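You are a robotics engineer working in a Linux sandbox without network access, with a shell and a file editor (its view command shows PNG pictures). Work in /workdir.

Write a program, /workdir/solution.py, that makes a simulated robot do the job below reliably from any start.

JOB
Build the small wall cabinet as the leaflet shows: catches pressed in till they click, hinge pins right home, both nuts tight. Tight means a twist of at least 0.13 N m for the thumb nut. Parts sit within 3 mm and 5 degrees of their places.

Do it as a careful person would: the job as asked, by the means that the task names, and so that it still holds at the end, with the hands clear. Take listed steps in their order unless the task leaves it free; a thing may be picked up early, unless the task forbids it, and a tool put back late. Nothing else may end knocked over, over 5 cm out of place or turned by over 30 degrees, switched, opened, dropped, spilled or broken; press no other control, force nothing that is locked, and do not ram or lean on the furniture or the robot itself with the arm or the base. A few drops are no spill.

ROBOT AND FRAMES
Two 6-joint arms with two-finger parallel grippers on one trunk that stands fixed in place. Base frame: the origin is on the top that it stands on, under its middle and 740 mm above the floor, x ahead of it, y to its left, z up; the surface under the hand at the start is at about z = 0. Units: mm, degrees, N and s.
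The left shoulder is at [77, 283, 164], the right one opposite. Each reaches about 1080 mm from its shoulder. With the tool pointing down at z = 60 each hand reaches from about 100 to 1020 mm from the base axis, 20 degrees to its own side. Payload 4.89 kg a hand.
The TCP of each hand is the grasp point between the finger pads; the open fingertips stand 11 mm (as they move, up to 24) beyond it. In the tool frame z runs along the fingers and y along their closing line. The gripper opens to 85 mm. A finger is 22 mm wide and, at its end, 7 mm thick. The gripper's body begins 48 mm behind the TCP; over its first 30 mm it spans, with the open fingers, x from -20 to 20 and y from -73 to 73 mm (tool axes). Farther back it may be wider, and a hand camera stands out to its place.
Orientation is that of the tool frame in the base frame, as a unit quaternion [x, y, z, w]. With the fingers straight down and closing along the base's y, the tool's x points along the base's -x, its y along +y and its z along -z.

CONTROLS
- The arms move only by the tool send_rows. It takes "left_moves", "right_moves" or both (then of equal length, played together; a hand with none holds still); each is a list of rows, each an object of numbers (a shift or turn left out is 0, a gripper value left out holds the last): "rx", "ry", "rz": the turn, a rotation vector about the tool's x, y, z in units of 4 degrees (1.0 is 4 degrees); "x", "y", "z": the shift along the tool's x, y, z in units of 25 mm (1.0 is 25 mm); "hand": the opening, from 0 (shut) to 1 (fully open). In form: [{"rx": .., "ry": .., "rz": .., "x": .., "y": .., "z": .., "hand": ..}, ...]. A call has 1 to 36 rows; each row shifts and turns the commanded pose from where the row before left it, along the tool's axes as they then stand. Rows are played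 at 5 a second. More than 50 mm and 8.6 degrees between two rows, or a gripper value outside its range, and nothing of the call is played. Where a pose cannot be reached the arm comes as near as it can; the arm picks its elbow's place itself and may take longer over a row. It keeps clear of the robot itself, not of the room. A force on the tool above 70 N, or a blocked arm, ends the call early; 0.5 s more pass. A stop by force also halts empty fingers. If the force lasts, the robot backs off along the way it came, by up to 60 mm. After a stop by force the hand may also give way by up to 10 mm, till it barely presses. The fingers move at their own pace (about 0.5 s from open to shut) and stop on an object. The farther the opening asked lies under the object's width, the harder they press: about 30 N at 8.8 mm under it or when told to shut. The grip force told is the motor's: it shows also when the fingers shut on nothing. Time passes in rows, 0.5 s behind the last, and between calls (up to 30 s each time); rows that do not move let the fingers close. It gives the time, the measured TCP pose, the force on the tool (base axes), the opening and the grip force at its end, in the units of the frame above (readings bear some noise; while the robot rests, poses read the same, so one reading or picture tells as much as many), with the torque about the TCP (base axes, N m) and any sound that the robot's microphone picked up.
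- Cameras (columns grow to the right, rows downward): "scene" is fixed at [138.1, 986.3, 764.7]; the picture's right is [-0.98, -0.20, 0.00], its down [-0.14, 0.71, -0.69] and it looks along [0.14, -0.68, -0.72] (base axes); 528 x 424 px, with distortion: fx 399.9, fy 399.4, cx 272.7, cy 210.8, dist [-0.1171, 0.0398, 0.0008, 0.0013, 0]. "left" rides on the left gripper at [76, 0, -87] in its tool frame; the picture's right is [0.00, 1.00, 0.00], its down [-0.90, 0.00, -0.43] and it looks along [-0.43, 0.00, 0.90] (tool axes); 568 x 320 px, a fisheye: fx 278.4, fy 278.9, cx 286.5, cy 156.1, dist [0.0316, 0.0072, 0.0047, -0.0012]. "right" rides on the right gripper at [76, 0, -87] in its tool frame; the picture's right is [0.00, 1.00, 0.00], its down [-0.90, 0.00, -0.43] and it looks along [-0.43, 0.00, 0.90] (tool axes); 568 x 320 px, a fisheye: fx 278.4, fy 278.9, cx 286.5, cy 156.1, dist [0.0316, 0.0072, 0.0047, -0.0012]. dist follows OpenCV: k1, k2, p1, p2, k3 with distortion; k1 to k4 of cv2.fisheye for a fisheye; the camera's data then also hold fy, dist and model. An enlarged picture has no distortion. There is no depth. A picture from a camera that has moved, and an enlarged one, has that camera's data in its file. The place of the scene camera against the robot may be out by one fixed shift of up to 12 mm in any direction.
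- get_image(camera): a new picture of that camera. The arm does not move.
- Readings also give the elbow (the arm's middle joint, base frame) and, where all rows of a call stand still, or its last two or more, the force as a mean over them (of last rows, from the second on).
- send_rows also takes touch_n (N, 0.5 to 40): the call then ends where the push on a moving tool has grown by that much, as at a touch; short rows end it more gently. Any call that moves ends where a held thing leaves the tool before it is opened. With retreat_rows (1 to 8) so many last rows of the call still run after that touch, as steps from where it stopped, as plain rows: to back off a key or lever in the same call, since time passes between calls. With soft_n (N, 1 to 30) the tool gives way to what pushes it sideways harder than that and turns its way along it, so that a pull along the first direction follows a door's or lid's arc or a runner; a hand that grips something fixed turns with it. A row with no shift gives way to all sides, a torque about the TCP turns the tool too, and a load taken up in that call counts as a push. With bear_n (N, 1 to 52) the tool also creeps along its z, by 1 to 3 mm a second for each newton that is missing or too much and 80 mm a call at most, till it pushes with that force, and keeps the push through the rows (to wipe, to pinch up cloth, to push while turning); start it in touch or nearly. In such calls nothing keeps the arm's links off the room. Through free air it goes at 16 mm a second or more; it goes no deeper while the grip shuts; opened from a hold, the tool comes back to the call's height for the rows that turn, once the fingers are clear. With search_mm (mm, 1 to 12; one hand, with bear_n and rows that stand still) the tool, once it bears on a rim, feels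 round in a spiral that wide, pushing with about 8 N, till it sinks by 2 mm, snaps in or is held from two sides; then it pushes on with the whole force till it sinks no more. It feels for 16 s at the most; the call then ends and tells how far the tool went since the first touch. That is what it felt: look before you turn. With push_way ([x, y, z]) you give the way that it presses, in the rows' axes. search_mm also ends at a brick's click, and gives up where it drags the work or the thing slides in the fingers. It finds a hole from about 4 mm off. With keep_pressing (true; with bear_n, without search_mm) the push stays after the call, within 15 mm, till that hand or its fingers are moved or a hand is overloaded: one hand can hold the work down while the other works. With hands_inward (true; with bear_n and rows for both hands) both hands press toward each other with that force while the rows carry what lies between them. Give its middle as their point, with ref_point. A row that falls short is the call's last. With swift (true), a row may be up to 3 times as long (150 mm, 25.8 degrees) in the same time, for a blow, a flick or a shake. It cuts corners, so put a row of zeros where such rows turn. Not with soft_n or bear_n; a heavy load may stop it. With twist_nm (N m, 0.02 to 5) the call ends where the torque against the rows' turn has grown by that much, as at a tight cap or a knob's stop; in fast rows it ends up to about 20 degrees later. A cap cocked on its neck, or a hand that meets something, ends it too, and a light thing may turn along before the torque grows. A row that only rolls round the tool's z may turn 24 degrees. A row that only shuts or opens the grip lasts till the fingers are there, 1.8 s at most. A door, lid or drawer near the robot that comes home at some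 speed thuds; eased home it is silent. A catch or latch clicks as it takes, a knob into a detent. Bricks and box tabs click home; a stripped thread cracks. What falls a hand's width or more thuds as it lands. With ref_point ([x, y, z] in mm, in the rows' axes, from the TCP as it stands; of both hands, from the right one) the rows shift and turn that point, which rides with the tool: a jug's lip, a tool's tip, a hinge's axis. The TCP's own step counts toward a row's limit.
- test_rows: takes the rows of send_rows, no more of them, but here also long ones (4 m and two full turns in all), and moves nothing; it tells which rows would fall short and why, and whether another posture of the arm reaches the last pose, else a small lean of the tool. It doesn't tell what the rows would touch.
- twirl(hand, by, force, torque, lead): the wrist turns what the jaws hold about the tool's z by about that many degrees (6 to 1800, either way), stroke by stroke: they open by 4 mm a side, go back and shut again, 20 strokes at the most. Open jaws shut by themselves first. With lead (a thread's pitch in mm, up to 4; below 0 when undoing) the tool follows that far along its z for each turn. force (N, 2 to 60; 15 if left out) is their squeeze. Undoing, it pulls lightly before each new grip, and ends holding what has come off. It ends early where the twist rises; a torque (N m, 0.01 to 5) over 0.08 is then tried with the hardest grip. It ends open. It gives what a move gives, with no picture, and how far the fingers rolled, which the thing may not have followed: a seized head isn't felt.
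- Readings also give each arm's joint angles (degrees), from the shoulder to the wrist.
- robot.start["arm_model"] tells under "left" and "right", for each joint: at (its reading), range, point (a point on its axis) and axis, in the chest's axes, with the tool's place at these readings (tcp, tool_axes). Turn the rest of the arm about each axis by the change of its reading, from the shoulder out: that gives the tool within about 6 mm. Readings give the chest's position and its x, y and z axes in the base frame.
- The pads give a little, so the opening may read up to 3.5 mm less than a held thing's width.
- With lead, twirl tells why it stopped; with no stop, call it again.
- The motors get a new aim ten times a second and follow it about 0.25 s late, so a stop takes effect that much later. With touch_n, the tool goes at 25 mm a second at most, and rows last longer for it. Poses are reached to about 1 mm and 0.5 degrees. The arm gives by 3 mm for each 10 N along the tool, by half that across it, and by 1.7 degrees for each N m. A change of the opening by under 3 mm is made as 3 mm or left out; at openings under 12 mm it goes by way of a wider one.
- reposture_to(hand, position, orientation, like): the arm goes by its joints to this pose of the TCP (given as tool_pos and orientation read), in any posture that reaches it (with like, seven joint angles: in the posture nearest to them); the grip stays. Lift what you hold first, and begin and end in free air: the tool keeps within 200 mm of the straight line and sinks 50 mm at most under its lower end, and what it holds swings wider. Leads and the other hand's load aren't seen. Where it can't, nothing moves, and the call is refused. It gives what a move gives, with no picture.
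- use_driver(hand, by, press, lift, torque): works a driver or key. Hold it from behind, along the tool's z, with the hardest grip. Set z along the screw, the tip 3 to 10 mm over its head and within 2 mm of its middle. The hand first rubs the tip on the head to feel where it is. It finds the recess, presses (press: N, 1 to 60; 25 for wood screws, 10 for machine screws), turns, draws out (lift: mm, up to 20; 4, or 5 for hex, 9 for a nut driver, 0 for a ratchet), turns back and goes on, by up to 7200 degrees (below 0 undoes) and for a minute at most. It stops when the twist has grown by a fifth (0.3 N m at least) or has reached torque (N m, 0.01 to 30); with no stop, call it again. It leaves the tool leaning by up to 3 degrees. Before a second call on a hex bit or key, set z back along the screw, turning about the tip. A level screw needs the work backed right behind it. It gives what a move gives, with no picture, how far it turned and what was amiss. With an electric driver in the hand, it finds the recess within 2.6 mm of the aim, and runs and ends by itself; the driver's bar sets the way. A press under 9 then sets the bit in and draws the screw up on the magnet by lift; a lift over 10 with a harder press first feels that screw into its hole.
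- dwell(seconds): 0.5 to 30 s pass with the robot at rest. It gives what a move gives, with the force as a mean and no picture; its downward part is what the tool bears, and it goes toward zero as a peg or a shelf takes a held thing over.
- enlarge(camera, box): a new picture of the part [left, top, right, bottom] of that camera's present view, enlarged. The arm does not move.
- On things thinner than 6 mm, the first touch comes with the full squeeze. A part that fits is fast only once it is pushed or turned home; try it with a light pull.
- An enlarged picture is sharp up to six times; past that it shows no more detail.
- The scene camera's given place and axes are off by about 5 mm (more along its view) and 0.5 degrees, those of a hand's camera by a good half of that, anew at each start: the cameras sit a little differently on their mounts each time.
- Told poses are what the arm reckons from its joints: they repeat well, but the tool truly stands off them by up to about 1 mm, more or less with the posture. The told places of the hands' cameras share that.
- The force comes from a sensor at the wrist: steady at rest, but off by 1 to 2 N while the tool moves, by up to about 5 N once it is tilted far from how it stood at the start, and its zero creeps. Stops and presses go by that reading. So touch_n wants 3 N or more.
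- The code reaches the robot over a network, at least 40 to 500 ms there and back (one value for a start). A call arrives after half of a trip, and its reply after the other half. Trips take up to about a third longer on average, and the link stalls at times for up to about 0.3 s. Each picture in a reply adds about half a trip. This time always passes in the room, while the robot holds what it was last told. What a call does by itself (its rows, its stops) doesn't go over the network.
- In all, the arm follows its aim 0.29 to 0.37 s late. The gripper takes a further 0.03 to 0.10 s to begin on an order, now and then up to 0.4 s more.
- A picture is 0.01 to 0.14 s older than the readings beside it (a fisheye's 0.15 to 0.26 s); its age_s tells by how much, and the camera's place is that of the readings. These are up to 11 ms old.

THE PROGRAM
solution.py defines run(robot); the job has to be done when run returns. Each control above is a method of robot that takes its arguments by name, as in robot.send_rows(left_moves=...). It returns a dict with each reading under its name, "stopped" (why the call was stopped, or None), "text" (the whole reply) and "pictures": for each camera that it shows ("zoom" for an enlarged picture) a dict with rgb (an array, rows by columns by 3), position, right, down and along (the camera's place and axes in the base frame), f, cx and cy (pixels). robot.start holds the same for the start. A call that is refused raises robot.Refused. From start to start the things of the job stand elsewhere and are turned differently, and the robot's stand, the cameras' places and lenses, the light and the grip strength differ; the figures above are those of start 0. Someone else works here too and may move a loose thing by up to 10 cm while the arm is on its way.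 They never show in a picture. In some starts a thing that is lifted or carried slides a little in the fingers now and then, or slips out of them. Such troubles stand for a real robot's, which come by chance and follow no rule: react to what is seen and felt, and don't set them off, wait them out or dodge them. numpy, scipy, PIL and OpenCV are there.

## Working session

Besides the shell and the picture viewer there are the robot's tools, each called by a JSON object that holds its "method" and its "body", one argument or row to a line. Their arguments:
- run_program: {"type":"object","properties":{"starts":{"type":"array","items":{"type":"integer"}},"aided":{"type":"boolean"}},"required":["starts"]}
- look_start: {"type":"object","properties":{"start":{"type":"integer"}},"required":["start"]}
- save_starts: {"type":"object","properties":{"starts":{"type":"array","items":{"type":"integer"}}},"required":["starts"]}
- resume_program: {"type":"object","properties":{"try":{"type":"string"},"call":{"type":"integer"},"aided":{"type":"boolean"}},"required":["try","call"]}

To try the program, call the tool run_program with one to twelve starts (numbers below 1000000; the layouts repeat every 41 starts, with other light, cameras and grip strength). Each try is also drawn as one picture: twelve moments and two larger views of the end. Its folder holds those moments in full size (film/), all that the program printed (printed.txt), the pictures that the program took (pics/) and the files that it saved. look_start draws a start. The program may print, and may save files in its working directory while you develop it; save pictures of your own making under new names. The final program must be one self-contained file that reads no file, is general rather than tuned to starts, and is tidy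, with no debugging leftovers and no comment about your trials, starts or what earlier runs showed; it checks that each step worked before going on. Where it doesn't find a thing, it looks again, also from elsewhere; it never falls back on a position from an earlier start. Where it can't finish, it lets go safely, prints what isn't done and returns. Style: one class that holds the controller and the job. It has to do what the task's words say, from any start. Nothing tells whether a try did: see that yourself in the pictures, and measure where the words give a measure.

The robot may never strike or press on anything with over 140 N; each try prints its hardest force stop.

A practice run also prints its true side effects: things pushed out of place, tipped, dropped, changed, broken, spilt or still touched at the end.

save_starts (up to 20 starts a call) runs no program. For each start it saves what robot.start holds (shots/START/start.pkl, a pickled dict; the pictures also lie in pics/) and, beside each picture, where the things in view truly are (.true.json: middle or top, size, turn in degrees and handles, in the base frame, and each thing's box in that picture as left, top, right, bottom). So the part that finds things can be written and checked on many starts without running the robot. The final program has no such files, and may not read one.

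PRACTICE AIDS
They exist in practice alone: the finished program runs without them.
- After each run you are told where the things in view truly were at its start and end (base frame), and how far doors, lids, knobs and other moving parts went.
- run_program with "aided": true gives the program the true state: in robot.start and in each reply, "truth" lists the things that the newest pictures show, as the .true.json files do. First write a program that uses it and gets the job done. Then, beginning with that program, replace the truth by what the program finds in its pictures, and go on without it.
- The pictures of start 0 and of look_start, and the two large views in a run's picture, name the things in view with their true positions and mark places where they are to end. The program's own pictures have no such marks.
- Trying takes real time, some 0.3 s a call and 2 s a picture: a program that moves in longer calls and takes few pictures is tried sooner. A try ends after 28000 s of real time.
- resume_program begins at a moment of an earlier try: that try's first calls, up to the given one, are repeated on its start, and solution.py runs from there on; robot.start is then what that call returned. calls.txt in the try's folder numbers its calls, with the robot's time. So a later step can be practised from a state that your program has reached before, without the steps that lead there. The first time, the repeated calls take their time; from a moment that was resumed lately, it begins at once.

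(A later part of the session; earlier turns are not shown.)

```bash
cd /workdir && cat src/20_motion.py src/30_vision.py src/35_fit.py
```

```text
class CabinetBuilder:
    """The controller of both arms, and the job."""

    def __init__(self, robot):
        self.robot = robot
        self.state = robot.start
        self.mount = {hand: MOUNT for hand in HANDS}
        self.held = {hand: None for hand in HANDS}
        self.things = []
        self.cabinet = None
        self.bare_places = np.zeros((0, 3))
        self.clutter = np.array([[0.0, 0.0, -1000.0, 0.0]])
        self.mistaken = []
        self.hindered = []
        self.calibrated = set()
        arms = np.vstack([self.arm_balls(hand, self.pose(hand)) for hand in HANDS])
        self.wall = max((arms[:, 0] + arms[:, 3]).max() + 14, 700)
        pictures, model = robot.start["pictures"], robot.start["arm_model"]
        self.lens = {hand: pictures[hand] for hand in HANDS}
        told = [np.array(model[hand]["tool_axes"]).T @ MOUNT[:3, :3] for hand in HANDS]
        seen = [self.camera_axes(pictures[hand]) for hand in HANDS]
        self.axes_fix = Rotation.from_matrix([a @ b.T for a, b in zip(told, seen)]).mean().as_matrix()

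    # ------------------------------------------------------------------ readings

    def call(self, name, **arguments):
        reply = getattr(self.robot, name)(**arguments)
        if "clock" in reply:
            self.state = reply
        return reply

    def pose(self, hand):
        T = shift(*self.state[hand + "_tool_pos"])
        T[:3, :3] = Rotation.from_quat(self.state[hand + "_orientation"]).as_matrix()
        return T

    def width(self, hand):
        return self.state[hand + "_gripper_width"]

    def force(self, hand):
        return np.array(self.state[hand + "_contact_force"])

    def torque(self, hand):
        return np.array(self.state[hand + "_ft_torque"])

    # ------------------------------------------------------------------ reach and clearance

    @staticmethod
    def joints(hand, T):
        """The joint angles and the links (as balls) of an arm with its tool at T; None out of reach."""
        mirror = np.array([1.0, SIDE[hand], 1.0])
        tool_x, tool_z = T[:3, 0] * mirror, T[:3, 2] * mirror
        base = np.array([60.0, 420.0, 164.0])
        wrist3 = T[:3, 3] * mirror - 241.8 * tool_z
        out = wrist3 - base
        radius = np.hypot(out[0], out[1])
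        if radius < 140:
            return None
        heading = np.arctan2(out[1], out[0]) + np.arcsin(134 / radius)
        ahead = np.array([np.cos(heading), np.sin(heading), 0.0])
        inward = np.array([ahead[1], -ahead[0], 0.0])
        in_plane = np.hypot(tool_z @ ahead, tool_z[2])
        axis = (tool_z @ ahead * UP - tool_z[2] * ahead) / max(in_plane, 1e-6)
        wrist2 = wrist3 - 100 * axis
        far, high = (wrist2 - base) @ ahead, wrist2[2] - base[2]
        cosine = (far ** 2 + high ** 2 - 425 ** 2 - 392 ** 2) / (2 * 425 * 392)
        if abs(cosine) > 1:
            return None
        bend = np.arccos(cosine)
        lean = np.arctan2(far, high) - np.arctan2(392 * np.sin(bend), 425 + 392 * cosine)
        q = np.degrees([-heading, lean, bend, lean + bend - np.arctan2(axis @ ahead, axis[2]) + np.pi / 2,
                        np.arctan2(in_plane, tool_z @ inward),
                        np.arctan2(tool_x @ np.cross(tool_z, axis), -tool_x @ axis)])
        q[3] = (q[3] + 76) % 360 - 76
        if (q < (-168, -93, 8, -63, 12, -173)).any() or (q > (168, 110, 161, 270, 168, 173)).any():
            return None
        elbow = base + 425 * (np.sin(lean) * ahead + np.cos(lean) * UP)
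        wrist1 = wrist2 - 127 * inward
        inner = np.vstack([beads(base - 140 * UP, base, 62, 5), beads(base + 35 * inward, base + 138 * inward, 60, 4),
                           beads(base + 138 * inward + (elbow - base) * 0.15, elbow + 138 * inward, 50, 10)])
        middle = np.vstack([beads(elbow + 138 * inward, elbow, 60, 3), beads(elbow, wrist1, 42, 9)])
        outer = np.vstack([beads(wrist1, wrist2, 42, 4), beads(wrist2, wrist3, 42, 3),
                           beads(wrist3 - 15 * tool_z, wrist3 + 100 * tool_z, 40, 4)])
        for balls in (inner, middle, outer):
            balls[:, :3] *= mirror
        return q, inner, middle, outer

    @staticmethod
    @lru_cache(64)
    def gripper_balls(width):
        """The gripper and its camera in the tool frame."""
        tip, half = fingertip(width), width / 2
        balls = [[0, 0, -72, 26], [0, 0, -100, 37], [0, 0, -128, 38], [55, 0, -120, 20],
                 [81, 10, -98, 19], [81, -10, -98, 19]]
        for s in (1, -1):
            balls += [[x, s * (half + 3.3), tip - z, 3.4] for x in (-7.6, 0, 7.6) for z in (3.4, 10, 17)]
            balls += [[x, s * (half + 6), tip - 25, 7.5] for x in (-4, 4)]
            balls += [[x, s * (half + 12), tip - 40, 11] for x in (-4, 4)]
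            balls += [[0, s * (half + 19), tip - 54, 14], [0, s * (0.5 * half + 36), -47, 14],
                      [0, s * (0.25 * half + 48), -65, 14], [0, s * 34, -75, 20]]
        return np.array(balls, float)

    def hand_balls(self, hand, T, width=None):
        """The gripper at T with what it holds."""
        balls, thing = self.gripper_balls(self.width(hand) if width is None else width), self.held[hand]
        if thing is not None:
            balls = np.vstack([balls, balls_at(thing.in_hand, filling(thing.name))])
        return balls_at(T, balls)

    def links(self, hand, T, margin):
        """The forearm and the wrist as balls, with a margin round them."""
        arm = self.joints(hand, T)
        return np.zeros((0, 4)) if arm is None else np.vstack(arm[2:]) + (0, 0, 0, margin)

    def arm_balls(self, hand, T, width=None):
        return np.vstack([self.links(hand, T, 10), self.hand_balls(hand, T, width)])

    @staticmethod
    def gap(a, b):
        return (cdist(a[:, :3], b[:, :3]) - a[:, None, 3] - b[None, :, 3]).min()

    def envelope(self, hand, T, width=None):
        """The room that the robot keeps free round an arm: up to the elbow, the forearm, and from the wrist on."""
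        arm = self.joints(hand, T)
        if arm is None:
            return None
        q, inner, middle, outer = arm
        inner[:, 3] += np.repeat((14, 34, 14, 7, 33), (1, 1, 3, 4, 10))
        middle[3:, 3] = outer[:4, 3] = 57
        half = (self.width(hand) if width is None else width) / 2
        sides = [(0, s * y, z, radius) for s in (1, -1) for y, z, radius in (
            (half + 7, 7, 16), (half + 9, -10, 16), (half + 12, -26, 16), (half / 4 + 45, -68, 24), (30, -80, 24))]
        gripper = np.vstack([sides, beads((0, 0, -93), (0, 0, -126), 53, 3)])
        return q, inner, middle, np.vstack([outer, balls_at(T, gripper), self.hand_balls(hand, T, width)])

    def robot_gap(self, hand, T, width=None, other=None):
        """The least distance of the hand at T from the robot itself, the other hand being at `other`."""
        arm = self.envelope(hand, T, width)
        if arm is None:
            return -np.inf
        q, inner, middle, outer = arm
        moving = np.vstack([outer, middle, inner[-8:]])
        least = min(self.gap(outer, inner), 4 * (159 - q[2]), self.gap(moving, MAST))
        rest = self.envelope(OTHER[hand], self.pose(OTHER[hand]) if other is None else other)
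        if rest is not None:
            least = min(least, self.gap(moving, rest[1]), self.gap(moving, np.vstack(rest[2:])) - 15)
        return least

    def clearance(self, balls, ignore=()):
        """The least distance of balls from the wall and the known things."""
        boxes = [(thing.pose @ centre, half) for thing in self.things for centre, half in KINDS[thing.name].boxes
                 if not any(thing is other for other in (*ignore, *self.held.values()))]
        least = (self.wall - balls[:, 0] - balls[:, 3]).min()
        if boxes:
            centres, halves = (np.array(column) for column in zip(*boxes))
            outside = np.abs((balls[:, :3] - centres[:, None, :3, 3]) @ centres[:, :3, :3]) - halves[:, None]
            least = min(least, (norm(np.maximum(outside, 0)) + np.minimum(outside.max(2), 0) - balls[:, 3]).min())
        return least

    def room_gap(self, hand, T, width=None):
        """The least distance of the arm with its hand at T from the table and the known things."""
        balls = self.arm_balls(hand, T, width)
        return min(self.clearance(balls), (balls[:, 2] - balls[:, 3]).min())

    # ------------------------------------------------------------------ motion

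    @staticmethod
    def rows_along(poses, step=48.0, turn=8.4):
        rows = []
        for A, B in zip(poses, poses[1:]):
            way, rotation = B[:3, 3] - A[:3, 3], turn_between(A, B)
            count = int(max(norm(way) / step, norm(rotation) / turn)) + 1
            for i in range(count):
                axes = (A @ spin(rotation * i / count))[:3, :3]
                values = np.r_[axes.T @ way / 25, rotation / 4] / count
                rows.append(dict(zip(("x", "y", "z", "rx", "ry", "rz"), values.tolist())))
        return rows

    def send(self, hand, rows, **options):
        """Plays rows, and gives the last reply."""
        for first in range(0, len(rows), 36):
            reply = self.call("send_rows", **{hand + "_moves": rows[first:first + 36]}, **options)
            self.check_load(hand)
            if reply["stopped"] or "out of reach" in reply["text"]:
                break
        return reply

    def move(self, hand, *poses, step=48.0, turn=8.4, rest=0, opening=None, **options):
        """Goes through the poses in straight lines and stands still for `rest` rows."""
        rows = self.rows_along([self.pose(hand), *poses], step, turn) + [{} for _ in range(rest)]
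        if opening is not None:
            rows[0]["hand"] = opening / 85
        return self.send(hand, rows, **options)

    def slide(self, hand, way, **options):
        """Shifts the tool by a vector in the base frame."""
        return self.move(hand, shift(*way) @ self.pose(hand), **options)

    def grip(self, hand, opening):
        return self.send(hand, [{"hand": opening / 85}])

    @staticmethod
    def arcs(hand, A, B):
        """The ways from A to B round the arm's base, for each way of turning the wrist."""
        base = np.array([60.0, 420.0 * SIDE[hand]])

        def coordinates(T):
            out = T[:2, 3] - base
            axis = np.cross(-UP, T[:3, 2])
            tilt = unit(axis) * np.degrees(np.arctan2(norm(axis), -T[2, 2]))
            return np.r_[np.arctan2(out[1], out[0]), norm(out), T[2, 3], yaw_of(spin(-tilt) @ T @ DOWN), tilt]

        a, b = coordinates(A), coordinates(B)
        short = wrap(b[3] - a[3])
        for roll in (short, short - np.copysign(360, short)):
            change = b - a
            change[3] = roll
            length = np.hypot(change[0] * max(a[1], b[1]), norm(change[1:3]))
            count = int(max(length / 46, np.hypot(roll, norm(change[4:])) / 8.2)) + 1
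            steps = [a + change * i / count for i in range(1, count + 1)]
            yield [shift(*base + c[1] * np.array([np.cos(c[0]), np.sin(c[0])]), c[2]) @ spin(c[4:])
                   @ spin(UP * c[3]) @ DOWN for c in steps]

    def way_is_clear(self, hand, poses, width, margin):
        last = self.joints(hand, self.pose(hand))
        for T in poses:
            arm = self.joints(hand, T)
            if arm is None or (last is not None and np.abs(arm[0] - last[0]).max() > 90):
                return False
            last = arm
        return all(self.robot_gap(hand, T, width) > margin and self.room_gap(hand, T, width) > 12 for T in poses)

    def raised(self, hand, T, height):
        """A pose, lifted towards a height as far as the arm reaches with ease."""
        for z in np.arange(height, T[2, 3], -25):
            lifted = shift(z=z - T[2, 3]) @ T
            arm = self.joints(hand, lifted)
            if arm is not None and arm[0][2] > 18:
                return lifted
        return T

    def ways(self, hand, goal, width):
        """Ways to the goal that are clear of what is known: up, round the base and down. Low ones first."""
        start = self.pose(hand)
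        base = np.array([60.0, 420.0 * SIDE[hand]])
        for margin, rise in product((14.0, -4.0), (0, 40, 90, 160, 240)):
            height = max(start[2, 3], goal[2, 3]) + rise
            A, B = (self.raised(hand, T, height) for T in (start, goal))
            easy = [shift(*unit(out) * (np.clip(norm(out), 430, 700) - norm(out)), height - T[2, 3]) @ T
                    for T, out in ((A, A[:2, 3] - base), (B, B[:2, 3] - base))]
            swing = np.diff([np.degrees(np.arctan2(*(T[:2, 3] - base)[::-1])) for T in (A, B)])[0]
            swung = frame((*base, 0), swing) @ shift(*-base)
            for stops in ([A, B], [A, *easy, B], [A, swung @ A, B], [A, inv(swung) @ B, B]):
                legs = [list(self.arcs(hand, P, Q)) for P, Q in zip(stops, stops[1:])]
                for choice in (0, 1):
                    across = [T for i, leg in enumerate(legs) for T in leg[choice if i == len(legs) // 2 else 0]]
                    if self.way_is_clear(hand, across, width, margin):
                        yield [A] * (A[2, 3] > start[2, 3] + 1).item() + across + [goal] * (B[2, 3] > goal[2, 3] + 1).item()

    def travel(self, hand, goal, then=(), opening=None, rest=3, step=48.0, turn=8.4):
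        """Takes the hand through free air to a pose from which it can go on to `then`. Gives what hinders, if anything."""
        width = self.width(hand) if opening is None else max(opening, self.width(hand))
        verdict = "the other arm or a thing"
        for way in islice(self.ways(hand, goal, width), 4):
            outline = self.rows_along([self.pose(hand), *way[len(way) // 28::len(way) // 28 + 1], goal, *then], 2000, 170)
            verdict = self.call("test_rows", **{hand + "_moves": outline})["text"]
            if "every row is in reach" in verdict:
                if self.move(hand, *way, step=step, turn=turn, rest=rest, opening=opening)["stopped"]:
                    raise RuntimeError("the hand met something on its way")
                return None if norm(self.pose(hand)[:3, 3] - goal[:3, 3]) < 12 else self.state["text"]
        return verdict

    def parked(self, hand, heading=75.0):
        """A pose out of the other hand's way, the arm pointing `heading` degrees to its own side."""
        side = SIDE[hand]
        return frame((60, 420 * side, 340), heading * side) @ shift(450, -134 * side, 0) @ DOWN

    def park(self, hand, heading=75.0, **options):
        goal = self.parked(hand, heading)
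        return norm(self.pose(hand)[:3, 3] - goal[:3, 3]) < 20 or not self.travel(hand, goal, **{"rest": 0, **options})

    def parkings(self, hand, poses):
        """The headings at which the other arm had best park while the hand is at these poses."""
        rooms = {}
        for heading in PARKING:
            place = self.parked(OTHER[hand], heading)
            there = norm((place - self.pose(OTHER[hand]))[:3, 3]) < 20
            rooms[heading] = min(*(self.robot_gap(hand, T, other=place) for T in poses), 40) + there
        return [heading for heading in sorted(PARKING, key=lambda heading: -rooms[heading])[:2] if rooms[heading] > -15]

    def go(self, hand, goal, then=(), **options):
        """Travels to a pose, the other arm making room first. False if it cannot be done."""
        for heading in self.parkings(hand, (goal, *then)):
            if not self.park(OTHER[hand], heading) and self.robot_gap(hand, goal) < 35 and self.park(hand, **options):
                self.park(OTHER[hand], heading)
            hindrance = self.travel(hand, goal, then, **options)
            if hindrance is None or "other arm" not in hindrance:
                return hindrance is None
        return False
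    # ------------------------------------------------------------------ pictures

    @staticmethod
    def camera_axes(picture):
        return Rotation.from_matrix(np.array([picture["right"], picture["down"], picture["along"]]).T).as_matrix()

    def shoot(self, hand, points, near=False):
        """An enlarged picture from a hand at rest that just holds these points."""
        seen = at(inv(self.pose(hand) @ self.mount[hand]), points)
        seen = seen[:, :2] / np.maximum(seen[:, 2:], 0.4 * norm(seen)[:, None])
        low, high = seen.min(0), seen.max(0)
        middle, half = (low + high) / 2, max((high - low).max() / 2, 0.17)
        ends = np.array([middle - (half, 0), middle + (half, 0)])
        lens = self.lens[hand]
        angle = np.arctan(norm(ends))
        angle = angle * (1 + np.polyval(np.r_[lens["dist"][::-1], 0], angle ** 2))
        pixels = (lens["cx"], lens["cy"]) + lens["f"] * angle[:, None] * unit(ends)
        rows, columns = lens["rgb"].shape[:2]
        row = int(np.clip(pixels[:, 1].mean(), 4, rows - 4))
        box = [int(np.clip(pixels[0, 0], 0, columns - 60)), row - 4, int(np.clip(pixels[1, 0], 60, columns)), row + 4]
        picture = self.call("enlarge", camera=hand, box=box)["pictures"]["zoom"]
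        tool = self.pose(hand)
        tool[:3, :3] = self.axes_fix @ self.camera_axes(picture) @ MOUNT[:3, :3].T
        picture = {"rgb": picture["rgb"].astype(np.float32), "f": picture["f"], "hand": hand, "tool": tool,
                   "centre": np.array([picture["cx"], picture["cy"]]), "width": self.width(hand)}
        picture["free"] = self.free_view(picture, near)
        return picture

    @staticmethod
    def ring(centre, radius, count=16):
        angles = np.linspace(0, 2 * np.pi, count, endpoint=False)
        return np.asarray(centre, float) + radius * np.c_[np.cos(angles), np.sin(angles), np.zeros(count)]


    def camera(self, picture):
        return picture["tool"] @ self.mount[picture["hand"]]

    @staticmethod
    def project(picture, points):
        """Pixels of points given in the camera's frame."""
        return picture["centre"] + picture["f"] * points[..., :2] / np.maximum(points[..., 2:], 1.0)

    def free_view(self, picture, near):
        """The mask of a picture's pixels that neither the robot nor its load hides; near things only the hands hide."""
        hand = picture["hand"]
        balls = []
        for h, T in ((hand, picture["tool"]), (OTHER[hand], self.pose(OTHER[hand]))):
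            arm = self.joints(h, T)
            balls += [self.hand_balls(h, T) + (0, 0, 0, 2.0 if h in self.calibrated else 6.0)]
            balls += [links + (0, 0, 0, 14.0) for links in (arm or ())[1:2 if h == hand else 4] if not near]
        balls = np.vstack(balls)
        centres = at(inv(self.camera(picture)), balls[:, :3])
        mask = np.ones(picture["rgb"].shape[:2], np.uint8)
        for centre, radius in zip(centres, balls[:, 3]):
            if centre[2] > radius + 4:
                across = unit(np.cross(centre, (1.0, 0.0, 0.0)))
                rim = at(np.c_[across, np.cross(unit(centre), across), centre, centre], self.ring((0, 0, 0), radius))
                cv2.fillConvexPoly(mask, self.project(picture, rim).clip(-4000, 4000).astype(np.int32), 0)
        mask[:4], mask[-4:], mask[:, :4], mask[:, -4:] = 0, 0, 0, 0
        return mask

    def in_sight(self, picture, points):
        """Which of the points (camera frame) the picture shows."""
        pixels = self.project(picture, points).clip(0, np.array(picture["free"].shape[::-1]) - 1).astype(int)
        return (points[..., 2] > 10) & (picture["free"][pixels[..., 1], pixels[..., 0]] > 0)

    def flatten(self, picture, image, centre, cells, scale):
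        """An image of the picture as a map of the level plane round a centre, and where that map holds."""
        steps = np.arange(-cells, cells + 1) * scale
        points = np.asarray(centre, float) + np.dstack([*np.meshgrid(steps, steps), np.zeros((len(steps),) * 2)])
        points = at(inv(self.camera(picture)), points)
        blur = 0.4 * scale * picture["f"] / max(self.camera(picture)[2, 3] - centre[2], 50.0)
        pixels = self.project(picture, points).astype(np.float32)
        flat = cv2.remap(cv2.GaussianBlur(image, (0, 0), blur), pixels[..., 0], pixels[..., 1], cv2.INTER_LINEAR,
                         None, cv2.BORDER_REPLICATE)
        return flat, self.in_sight(picture, points)

    @staticmethod
    def traced(edges, mapping):
        """Edges on a plane that `mapping` takes points to: places, directions and normals to the brighter side."""
        places = mapping(edges[:, :3])
        along = unit(mapping(edges[:, :3] + 0.1 * edges[:, 3:6]) - places)
        normals = along[:, ::-1] * (-1, 1)
        normals[((mapping(edges[:, :3] + 0.1 * edges[:, 6:]) - places) * normals).sum(1) < 0] *= -1
        return places, along, normals

    def scan(self, picture, shade, outline, pose, radius, turns, scale, count=1):
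        """The best places (score, pose) of an outline, shifted up to a radius from a pose and turned about z."""
        eye = self.camera(picture)[:3, 3]
        level = at(pose, outline(at(inv(pose), eye))[:, :3])[:, 2].mean()
        centre = np.r_[pose[:2, 3], level]
        poses = [shift(*centre) @ spin(UP * turn) @ shift(*-centre) @ pose for turn in turns]
        traces = [self.traced(moved(T, outline(at(inv(T), eye))),
                              lambda p: (eye + (p - eye) * (level - eye[2]) / (p[:, 2:] - eye[2]) - centre)[:, :2] / scale)
                  for T in poses]
        margin = int(max(np.abs(trace[0]).max() for trace in traces)) + 2
        cells = margin + int(radius / scale)
        flat, seen = self.flatten(picture, shade(picture["rgb"]), centre, cells, scale)
        flat = cv2.GaussianBlur(flat, (0, 0), 0.7)
        slope = np.array(np.gradient(flat)[::-1])
        maps = np.float32(np.r_[slope / (np.hypot(*slope) + 0.03 * np.abs(flat) + 1.0), [np.ones_like(flat)]] * seen)
        scores = []
        for places, _, normals in traces:
            sums = []
            for layer, values in zip(maps, (*normals.T, 1.0)):
                template = np.zeros((2 * margin + 1,) * 2, np.float32)
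                np.add.at(template, tuple(np.round(places[:, ::-1] + margin).astype(int).T), values)
                sums.append(cv2.matchTemplate(layer, template, cv2.TM_CCORR))
            scores.append((sums[0] + sums[1]) / (0.2 * len(places) + 0.8 * np.maximum(sums[2], 0.4 * len(places))))
        best, which = np.max(scores, 0), np.argmax(scores, 0)
        rows, columns = np.nonzero(best >= cv2.dilate(best, np.ones((2 * int(6 / scale) + 3,) * 2)))
        order = np.argsort(-best[rows, columns])[:count]
        return [(float(best[r, c]), shift(*(np.array([c, r]) - cells + margin) * scale) @ poses[which[r, c]])
                for r, c in zip(rows[order], columns[order])]

    def colours(self, picture, points):
        """The picture's colours at points of the base frame."""
        pixels = self.project(picture, at(inv(self.camera(picture)), points)).astype(np.float32)[None]
        return cv2.remap(picture["rgb"], pixels, None, cv2.INTER_LINEAR, None, cv2.BORDER_REPLICATE)[0]

    def match(self, picture, shade, edges, reach):
        """For edges in the camera's frame: the nearest like edges in the picture, their normals and contrasts."""
        pixels, along, normals = self.traced(edges, lambda points: self.project(picture, points))
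        steps = np.arange(-np.ceil(reach) - 3, np.ceil(reach) + 3.1, 0.5)
        profile = 0
        for offset in (-1.5, 0, 1.5):
            grid = ((pixels + offset * along)[:, None] + normals[:, None] * steps[:, None]).astype(np.float32)
            profile += cv2.remap(shade, grid[..., 0], grid[..., 1], cv2.INTER_LINEAR, None, cv2.BORDER_REPLICATE) / 3
        slope = 2 * gaussian_filter1d(profile, 1.6, axis=1, order=1)
        slope = np.where(edges[:, 6:].any(1)[:, None], slope, np.abs(slope))
        peaks = np.zeros(slope.shape, bool)
        peaks[:, 5:-5] = (slope[:, 5:-5] >= slope[:, 4:-6]) & (slope[:, 5:-5] > slope[:, 6:-4])
        merit = np.where(peaks, np.sqrt(np.maximum(slope, 0)) * np.exp(-0.5 * (steps / reach) ** 2), 0)
        best, rows = merit.argmax(1).clip(1, len(steps) - 2), np.arange(len(edges))
        a, b, c = (slope[rows, best + k] for k in (-1, 0, 1))
        offsets = steps[best] + (0.25 * (a - c) / np.minimum(a - 2 * b + c, -1e-6)).clip(-0.5, 0.5)
        return pixels + normals * offsets[:, None], normals, np.where(merit[rows, best] > 0, b, 0)

    def fit(self, views, pose, spread, reaches=(4.0, 2.0, 1.0, 0.5), hidden=True):
        """Moves a pose till its outlines lie on the edges of the pictures.

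        A view is (picture, shade, outline). `spread` tells how far the pose may be off along and round its
        own axes, `reaches` how far (mm) each round looks. Gives the pose and the share of edges found.
        """
        spread, values, share = np.asarray(spread, float), np.zeros(6), 0.0
        shades = [np.ascontiguousarray(shade(picture["rgb"]), np.float32) for picture, shade, _ in views]

        def placed(v):
            return pose @ shift(*v[:3] * spread[:3]) @ spin(v[3:] * spread[3:])

        for reach in reaches:
            pairs = []
            for (picture, _, outline), shade in zip(views, shades):
                to_camera = inv(self.camera(picture))
                T = to_camera @ placed(values)
                edges = outline(inv(T)[:3, 3])
                if hidden:
                    edges = edges[self.in_sight(picture, at(T, edges[:, :3]))]
                if len(edges) >= 4:
                    pixels = max(reach * picture["f"] / np.median(at(T, edges[:, :3])[:, 2]), 1.5)
                    found = self.match(picture, shade, moved(T, edges), pixels)
                    pairs.append((picture, to_camera, edges[:, :3], *found, np.full(len(edges), pixels)))
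            if not pairs:
                return pose, 0.0
            contrast, width = (np.concatenate([pair[i] for pair in pairs]) for i in (5, 6))
            trust = np.minimum(contrast / (0.5 * np.percentile(contrast, 70) + 1e-6), 1) * (contrast > 1.0)

            def misses(v):
                return np.concatenate([((self.project(picture, at(to_camera @ placed(v), points)) - aims) * normals)
                                       .sum(1) for picture, to_camera, points, aims, normals, _, _ in pairs])

            for softness in (1.0, 0.5, 0.3, 0.3):
                miss = misses(values)
                slopes = np.array([(misses(values + 1e-3 * e) - miss) / 1e-3 for e in np.eye(6)])
                weight = trust / (1 + (miss / (softness * width)) ** 2) ** 2 / np.maximum(width / 3, 1) ** 2
                values -= np.linalg.solve(slopes * weight @ slopes.T + np.eye(6), slopes @ (weight * miss) + values)
            share = np.mean((np.abs(misses(values)) < np.maximum(0.6 * width, 1.0)) & (contrast > 1.5))
        return placed(values), share
```

```bash
cd /workdir && cat src/40_find.py
```

```text
    # ------------------------------------------------------------------ finding things

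    def add(self, name, pose):
        thing = SimpleNamespace(name=name, pose=pose, seat=None, in_hand=None, width=None, sought=False)
        self.things.append(thing)
        return thing

    def forget(self, *things):
        self.things = [other for other in self.things if not any(other is thing for thing in things)]

    def loose(self, *names):
        return [thing for thing in self.things if thing.name in names and thing.seat is None]

    def fitted(self, name):
        return [thing for thing in self.things if thing.name == name and thing.seat is not None]

    def missing(self, name):
        """How many things of a kind have not been found."""
        return KINDS[name].count - sum(thing.name.split()[-1] == name.split()[-1] for thing in self.things)

    def set_cabinet(self, pose):
        self.cabinet.pose = pose
        for thing in self.things:
            if thing.seat is not None:
                thing.pose = pose @ thing.seat

    @staticmethod
    def covers(thing, points, margin):
        outline, places = corners(thing.name, margin), at(inv(thing.pose), points)
        return ((places > outline.min(0)) & (places < outline.max(0)))[..., :2].all(-1)

    def taken_up(self, name, pose, but=None):
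        """Whether another known thing is at this place."""
        carriers = ("strip", "rack") if KINDS[name].boxes[0][1][0] > 50 else ("strip",)
        return any(self.covers(thing, pose[:3, 3], 4.0) for thing in self.things
                   if thing is not but and thing.name not in carriers)

    def spot(self, picture, name, pose, radius, turns=None, count=40):
        """The places (score, pose) round a pose where a picture shows a thing of this kind, best first."""
        sort = KINDS[name]
        turns = np.arange(0, max(sort.turn, 1), sort.step) if turns is None else turns
        scale = min(sort.scale, max(radius / 30, sort.scale / 2))
        return [(score, T) for score, T in self.scan(picture, sort.shade, sort.outline, pose, radius, turns, scale, count)
                if score > sort.least and (not sort.looks or sort.looks(lambda points: self.colours(picture, at(T, points))))]

    def heights(self, name, pose):
        """The heights at which a thing may rest at a place."""
        heights = KINDS[name].heights
        for carrier in self.loose("strip" if name in SMALL_PARTS + ("pin",) else "rack" if name == "rail" else None):
            return [max(heights) if self.covers(carrier, pose[:3, 3], 3.0) else min(heights)]
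        return heights

    def along_sight(self, picture, name, pose, height):
        """A pose moved along the line of sight to rest at a height. Outside its cradle a pin lies on its head and tip."""
        sight = pose[:3, 3] - self.camera(picture)[:3, 3]
        tilt = 4.45 if name == "pin" and height != KINDS[name].heights[0] else 0
        return frame(pose[:3, 3] + sight * (height - pose[2, 3]) / sight[2], yaw_of(pose)) @ spin((0, tilt, 0))

    def pick_out(self, name, pictures):
        """Adds the missing things of a kind where the pictures show them best and agree."""
        sort, found = KINDS[name], []
        for i, picture in enumerate(pictures if self.missing(name) else ()):
            for score, T in self.spot(picture, name, frame((*at(picture["tool"], (-20, 0, 0))[:2], sort.heights[0])), 330):
                score -= 0.12 * sum(other == name and norm(place - T[:2, 3]) < 20 for other, place in self.mistaken)
                if name in SMALL_PARTS:
                    score -= 0.4 * max(0.8 - self.openness(picture, T[:3, 3]), 0)
                if score > sort.least and 0 < T[0, 3] < 640 and norm(self.clutter[:, :2] - T[:2, 3]).min() > 12:
                    found += [(score - 0.005 * k, i, self.along_sight(picture, name, T, height))
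                              for k, height in enumerate(self.heights(name, T))]
        if not found:
            return
        scores, sources, poses = (np.array(column) for column in zip(*found))
        backing = (scores - sort.least) * np.exp(-(cdist(poses[:, :3, 3], poses[:, :3, 3]) / 12) ** 2)
        merits = scores + 0.25 * sum((backing * (sources == i)).max(1) * (sources != i) for i in set(sources))
        for k in np.argsort(-merits):
            if self.missing(name) and not self.taken_up(name, poses[k]):
                self.add(name, self.hinge_side(pictures[sources[k]], name, poses[k]) if name in ("cabinet", "door") else poses[k])

    def hinge_side(self, picture, name, pose):
        """The pose or its half turn, whichever has the knuckles where the picture shows them."""
        outline = knuckle_outline(((98, 112), (136, 150)), HINGE_Z) if name == "cabinet" else knuckle_outline(((113, 135),), 0.5)
        pose, _ = self.fit([(picture, lightness, KINDS[name].outline)], pose, (5, 5, 5, 0, 0, 2), (4, 2, 1))
        return max((pose @ S for S in HALF_TURN),
                   key=lambda T: self.scan(picture, lightness, outline, T, 4, (0,), 1.0)[0][0])

    def shows_table(self, picture, points):
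        """Which of the points a picture shows at all, and which of them with the bare table behind."""
        if "hues" not in picture:
            rgb = cv2.GaussianBlur(picture["rgb"], (0, 0), 1.5)
            hues = rgb / (rgb.sum(-1, keepdims=True) + 1)
            free = hues[picture["free"] > 0]
            green = free @ (-0.75, 1, -0.25)
            picture["hues"] = hues - np.median(free[green >= np.percentile(green, 75)], 0)
        shown = self.in_sight(picture, at(inv(self.camera(picture)), points))
        return shown, shown & (norm(self.colours(dict(picture, rgb=picture["hues"]), points)) < 0.035)

    def openness(self, picture, place):
        """The share of bare table or strip round a place."""
        around = self.ring(place * (1, 1, 0.5), 23, 24)
        shown, bare = self.shows_table(picture, around)
        for strip in self.loose("strip"):
            bare |= self.covers(strip, around, 8.0)
        return bare[shown].sum() / max(shown.sum(), 8)

    def map_table(self, pictures):
        """Notes the bare places on the table, and tall things that are not part of the job."""
        def against_table(points):
            return np.any([self.shows_table(picture, points) for picture in pictures], 0)

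        points = np.array([(x, y, 0.0) for x in range(130, 560, 25) for y in range(-400, 420, 25)])
        self.bare_places = points[np.all([against_table(points + offset)[1] for offset in self.ring((0, 0, 0), 22, 8)], 0)]
        xs, ys = np.meshgrid(np.arange(100, 640, 8.0), np.arange(-760, -150, 8.0))
        points = np.c_[xs.ravel(), ys.ravel(), np.full(xs.size, 65.0)]
        seen, bare = against_table(points)
        strange = seen & ~bare
        for thing in self.things:
            strange &= ~self.covers(thing, points, 25.0)
        strange = cv2.morphologyEx(strange.reshape(xs.shape).astype(np.uint8), cv2.MORPH_OPEN, np.ones((4, 4)))
        columns = points[strange.ravel() > 0]
        self.clutter = np.vstack([(0, 0, -1000, 0), *(np.c_[columns[:, :2], np.full((len(columns), 2), (z, 5))]
                                                      for z in (25, 45, 62, 80))])

    def add_fixtures(self, pictures):
        """The leaflet behind the cabinet, the rack under the boards and the strip under the pins."""
        if self.missing("leaflet"):
            far_side = at(self.cabinet.pose, corners("cabinet"))[:, 0].max()
            behind = frame((far_side + 30, self.cabinet.pose[1, 3], 0))
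            leaflets = [entry for picture in pictures for entry in self.spot(picture, "leaflet", behind, 140, (-2, 0, 2))
                        if 0 < entry[1][0, 3] - far_side < 130]
            leaflet = self.add("leaflet", max(leaflets, key=lambda entry: entry[0])[1] if leaflets else shift(-15) @ behind)
            self.wall = max(self.wall, leaflet.pose[0, 3] + 185)
        divider, rails = self.loose("divider"), self.loose("rail")
        if divider and rails:
            self.forget(*self.loose("rack"))
            side = np.sign(at(inv(divider[0].pose), rails[0].pose[:3, 3])[1])
            self.add("rack", divider[0].pose @ shift(0, side * 106, -35))
        pins = [thing.pose[:3, 3] for thing in self.loose("pin")]
        if len(pins) == 2 and abs(norm(pins[1] - pins[0]) - 322) < 25:
            self.forget(*self.loose("strip"))
            along = pins[1] - pins[0]
            self.add("strip", frame((*np.mean(pins, 0)[:2], 0), np.degrees(np.arctan2(along[1], along[0]))))

    def take_stock(self, pictures):
        """Notes where the parts that are not fitted yet lie."""
        self.forget(*self.loose(*PARTS))
        self.clutter = self.clutter[:1]
        self.pick_out("cabinet", pictures)
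        if self.missing("cabinet"):
            return
        self.cabinet, = self.loose("cabinet")
        for name in LARGE_PARTS:
            self.add_fixtures(pictures)
            self.pick_out(name, pictures)
        self.add_fixtures(pictures)
        self.map_table(pictures)
        for name in SMALL_PARTS:
            self.pick_out(name, pictures)

    def survey(self):
        """Looks over the table, and from more places if something is missing."""
        pictures = []
        for views in VIEWS:
            for hand, place, yaw in views:
                if self.go(hand, frame(place, yaw) @ DOWN, opening=85):
                    sight = at(self.pose(hand) @ MOUNT, [(-198, -270, 300), (198, 126, 300)])
                    pictures.append(self.shoot(hand, sight))
            self.take_stock(pictures)
            if len(self.mistaken) < 2 and not any(self.missing(name) for name in PARTS):
                break
        self.note("stock", [(t.name, *t.pose[:2, 3].round().tolist(), round(yaw_of(t.pose))) for t in self.things if t.seat is None])
        if self.cabinet is None:
            raise RuntimeError("the cabinet was not found")

    def examine(self, hand, thing, radius=14.0):
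        """Measures a thing from where the hand is; False if it is not within the radius of its known place."""
        sort = KINDS[thing.name]
        picture = self.shoot(hand, at(thing.pose, corners(thing.name, radius + 6)), radius < 30)
        turns = np.arange(-3 * sort.step, 3.1 * sort.step, sort.step / 2) if sort.turn else (0,)
        if sort.turn and (sort.step > 15 or radius > 30):
            turns = np.arange(0, sort.turn, min(sort.step, 10))
        found = []
        for height in self.heights(thing.name, thing.pose):
            guess = self.along_sight(picture, thing.name, thing.pose, height)
            for _, T in [entry for entry in self.spot(picture, thing.name, guess, radius, turns, 5)
                         if not self.taken_up(thing.name, entry[1], thing)][:1]:
                T, share = self.fit([(picture, sort.shade, sort.fine or sort.outline)], T,
                                    (3, 3, 0.3 + 2 * sort.pitch, 0, sort.pitch, 5 * bool(sort.turn)), (2, 1, 0.5, 0.3))
                found.append((norm(T[:2, 3] - thing.pose[:2, 3]), share, T))
        self.note(thing.name, "examine", [(round(d, 1), round(share, 2), T[:3, 3].round(1), round(yaw_of(T), 1), round(57.3 * T[2, 0], 1)) for d, share, T in found])
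        if found:
            thing.pose = min(found, key=lambda entry: 0.04 * entry[0] - entry[1])[2]
        return bool(found)

    def find_cabinet(self, picture, radius=12.0):
        """Measures the cabinet in a picture; False if it is not within the radius of its known place."""
        shut = self.fitted("door")
        outline, offset = (panelled_outline, shut[0].seat) if shut else (cabinet_outline, np.eye(4))
        span = 5.0 if radius < 30 else 30.0
        gauged = picture["hand"] in self.calibrated
        score, pose = max((self.scan(picture, lightness, outline, shift(z=z) @ self.cabinet.pose @ offset, radius,
                                     np.arange(-span, span + 0.1), 1.5 if radius < 30 else 2.5)[0]
                           for z in ((0,) if gauged else (0, -8, 8))), key=lambda entry: entry[0])
        pose, share = self.fit([(picture, lightness, outline)], pose, (4, 4, 0.5 if gauged else 10, 0.05, 0.05, 2),
                               (2.5, 1.2, 0.6, 0.4))
        if not gauged:
            pose[2, 3] = offset[2, 3]
        if shut:
            pose, _ = self.fit([(picture, lightness, face_outline)], pose, (0.3, 0.3, 0.3, 0, 0, 0.1), (1.0, 0.6, 0.4))
        pose = pose @ inv(offset)
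        self.note("cabinet", round(score, 2), round(share, 2), pose[:3, 3].round(2), round(yaw_of(pose), 2))
        if share < 0.7 or score < 0.36:
            return False
        self.set_cabinet(frame(pose[:3, 3], yaw_of(pose)))
        return True

    def glance(self, hand):
        """Measures the cabinet from where the hand is."""
        picture = self.shoot(hand, at(self.cabinet.pose, corners("cabinet", 8))[1::2])
        return self.find_cabinet(picture)

    def sight_hinge(self, hand, side):
        """Measures the cabinet by the corner where a pin goes in; False if that is not near its known place."""
        middle, corner = shift(side * 124, HINGE_Y, HINGE_Z), corner_outline(side)
        pose = self.cabinet.pose @ middle
        picture = self.shoot(hand, at(pose, [(side * x, y, 0) for x in (-45, 85) for y in (-35, 90)]), True)
        score, pose = self.scan(picture, lightness, lambda eye: np.vstack([corner, barrel_outline(eye)]), pose, 18,
                                np.arange(-6, 6.1), 1.0)[0]
        pose, share = self.fit([(picture, lightness, lambda eye: corner)], pose, (2, 2, 0, 0, 0, 1), (1.5, 0.8, 0.4))
        door = pose
        pose, ends = self.fit([(picture, lightness, barrel_ends)], pose, (1, 0, 0, 0, 0, 0), (1.5, 0.8, 0.4))
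        self.note("  hinge", round(score, 2), round(share, 2), round(ends, 2), (inv(self.cabinet.pose @ middle) @ pose)[:2, 3].round(2), round(yaw_of(pose), 2), (inv(door) @ pose)[0, 3].round(2))
        if score > 0.45 and share > 0.7:
            self.set_cabinet(pose @ inv(middle))
        return score > 0.45 and share > 0.7

    def over_cabinet(self, hand, height, opening=None):
        """Takes the hand over the cabinet, the camera looking across it."""
        centre = self.cabinet.pose[:3, 3]
        yaw = (yaw_of(self.cabinet.pose) + 45) % 90 - 45
        towards = unit(np.array([60.0, 420.0 * SIDE[hand], 0.0]) - centre)
        return any(self.go(hand, frame(centre + nearer * towards, yaw) @ shift(-25, 0, height) @ DOWN, opening=opening)
                   for nearer in (0, 40, 80, 130))

    def look_for_cabinet(self, hand):
        for height, radius in ((250, 130), (340, 160)):
            if self.over_cabinet(hand, height):
                picture = self.shoot(hand, at(self.cabinet.pose, corners("cabinet", height / 5)))
                if self.find_cabinet(picture) or self.find_cabinet(picture, radius):
                    return picture
        raise RuntimeError("the cabinet was not found")

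    def calibrate(self, hand):
        """Finds how the camera sits on the hand: its tilt from the cabinet's rim, its place from the fingers."""
        high = self.look_for_cabinet(hand)
        rim, share = self.fit([(high, lightness, cabinet_outline)], self.cabinet.pose, (5, 5, 5, 1, 1, 1), (2, 1, 0.5, 0.5))
        if share > 0.8:
            turn = spin(high["tool"][:3, :3].T @ np.degrees(np.cross(rim[:3, 2], UP)))
            self.mount[hand] = shift(*MOUNT[:3, 3]) @ turn @ shift(*-MOUNT[:3, 3]) @ MOUNT
        views = []
        for opening in (24.0, 70.0):
            self.over_cabinet(hand, 150, opening)
            half, tip = self.width(hand) / 2 + 14, fingertip(self.width(hand))
            picture = self.shoot(hand, at(self.pose(hand), [(11, y, z) for y in (-half, half) for z in (tip + 12, tip - 20)]))
            picture["tool"] = np.eye(4)
            views.append((picture, lightness, lambda eye, width=picture["width"]: finger_outline(width)))
        roughly = [self.fit(views[:1], shift(z=z), (6, 6, 0, 0, 0, 0), (7, 3, 1), hidden=False)[0] for z in (0, -7, 7)]
        fingers, share = max((self.fit(views, T, (4, 4, 4, 0, 0, 0.5), (3, 1.5, 0.6, 0.3), hidden=False) for T in roughly),
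                             key=lambda fit: fit[1])
        self.mount[hand] = inv(fingers) @ self.mount[hand]
        self.note("mount", hand, round(share, 2), (self.mount[hand] - MOUNT)[:3, 3].round(2), turn_between(MOUNT, self.mount[hand]).round(2))
        self.calibrated.add(hand)
        self.find_cabinet(high)
```

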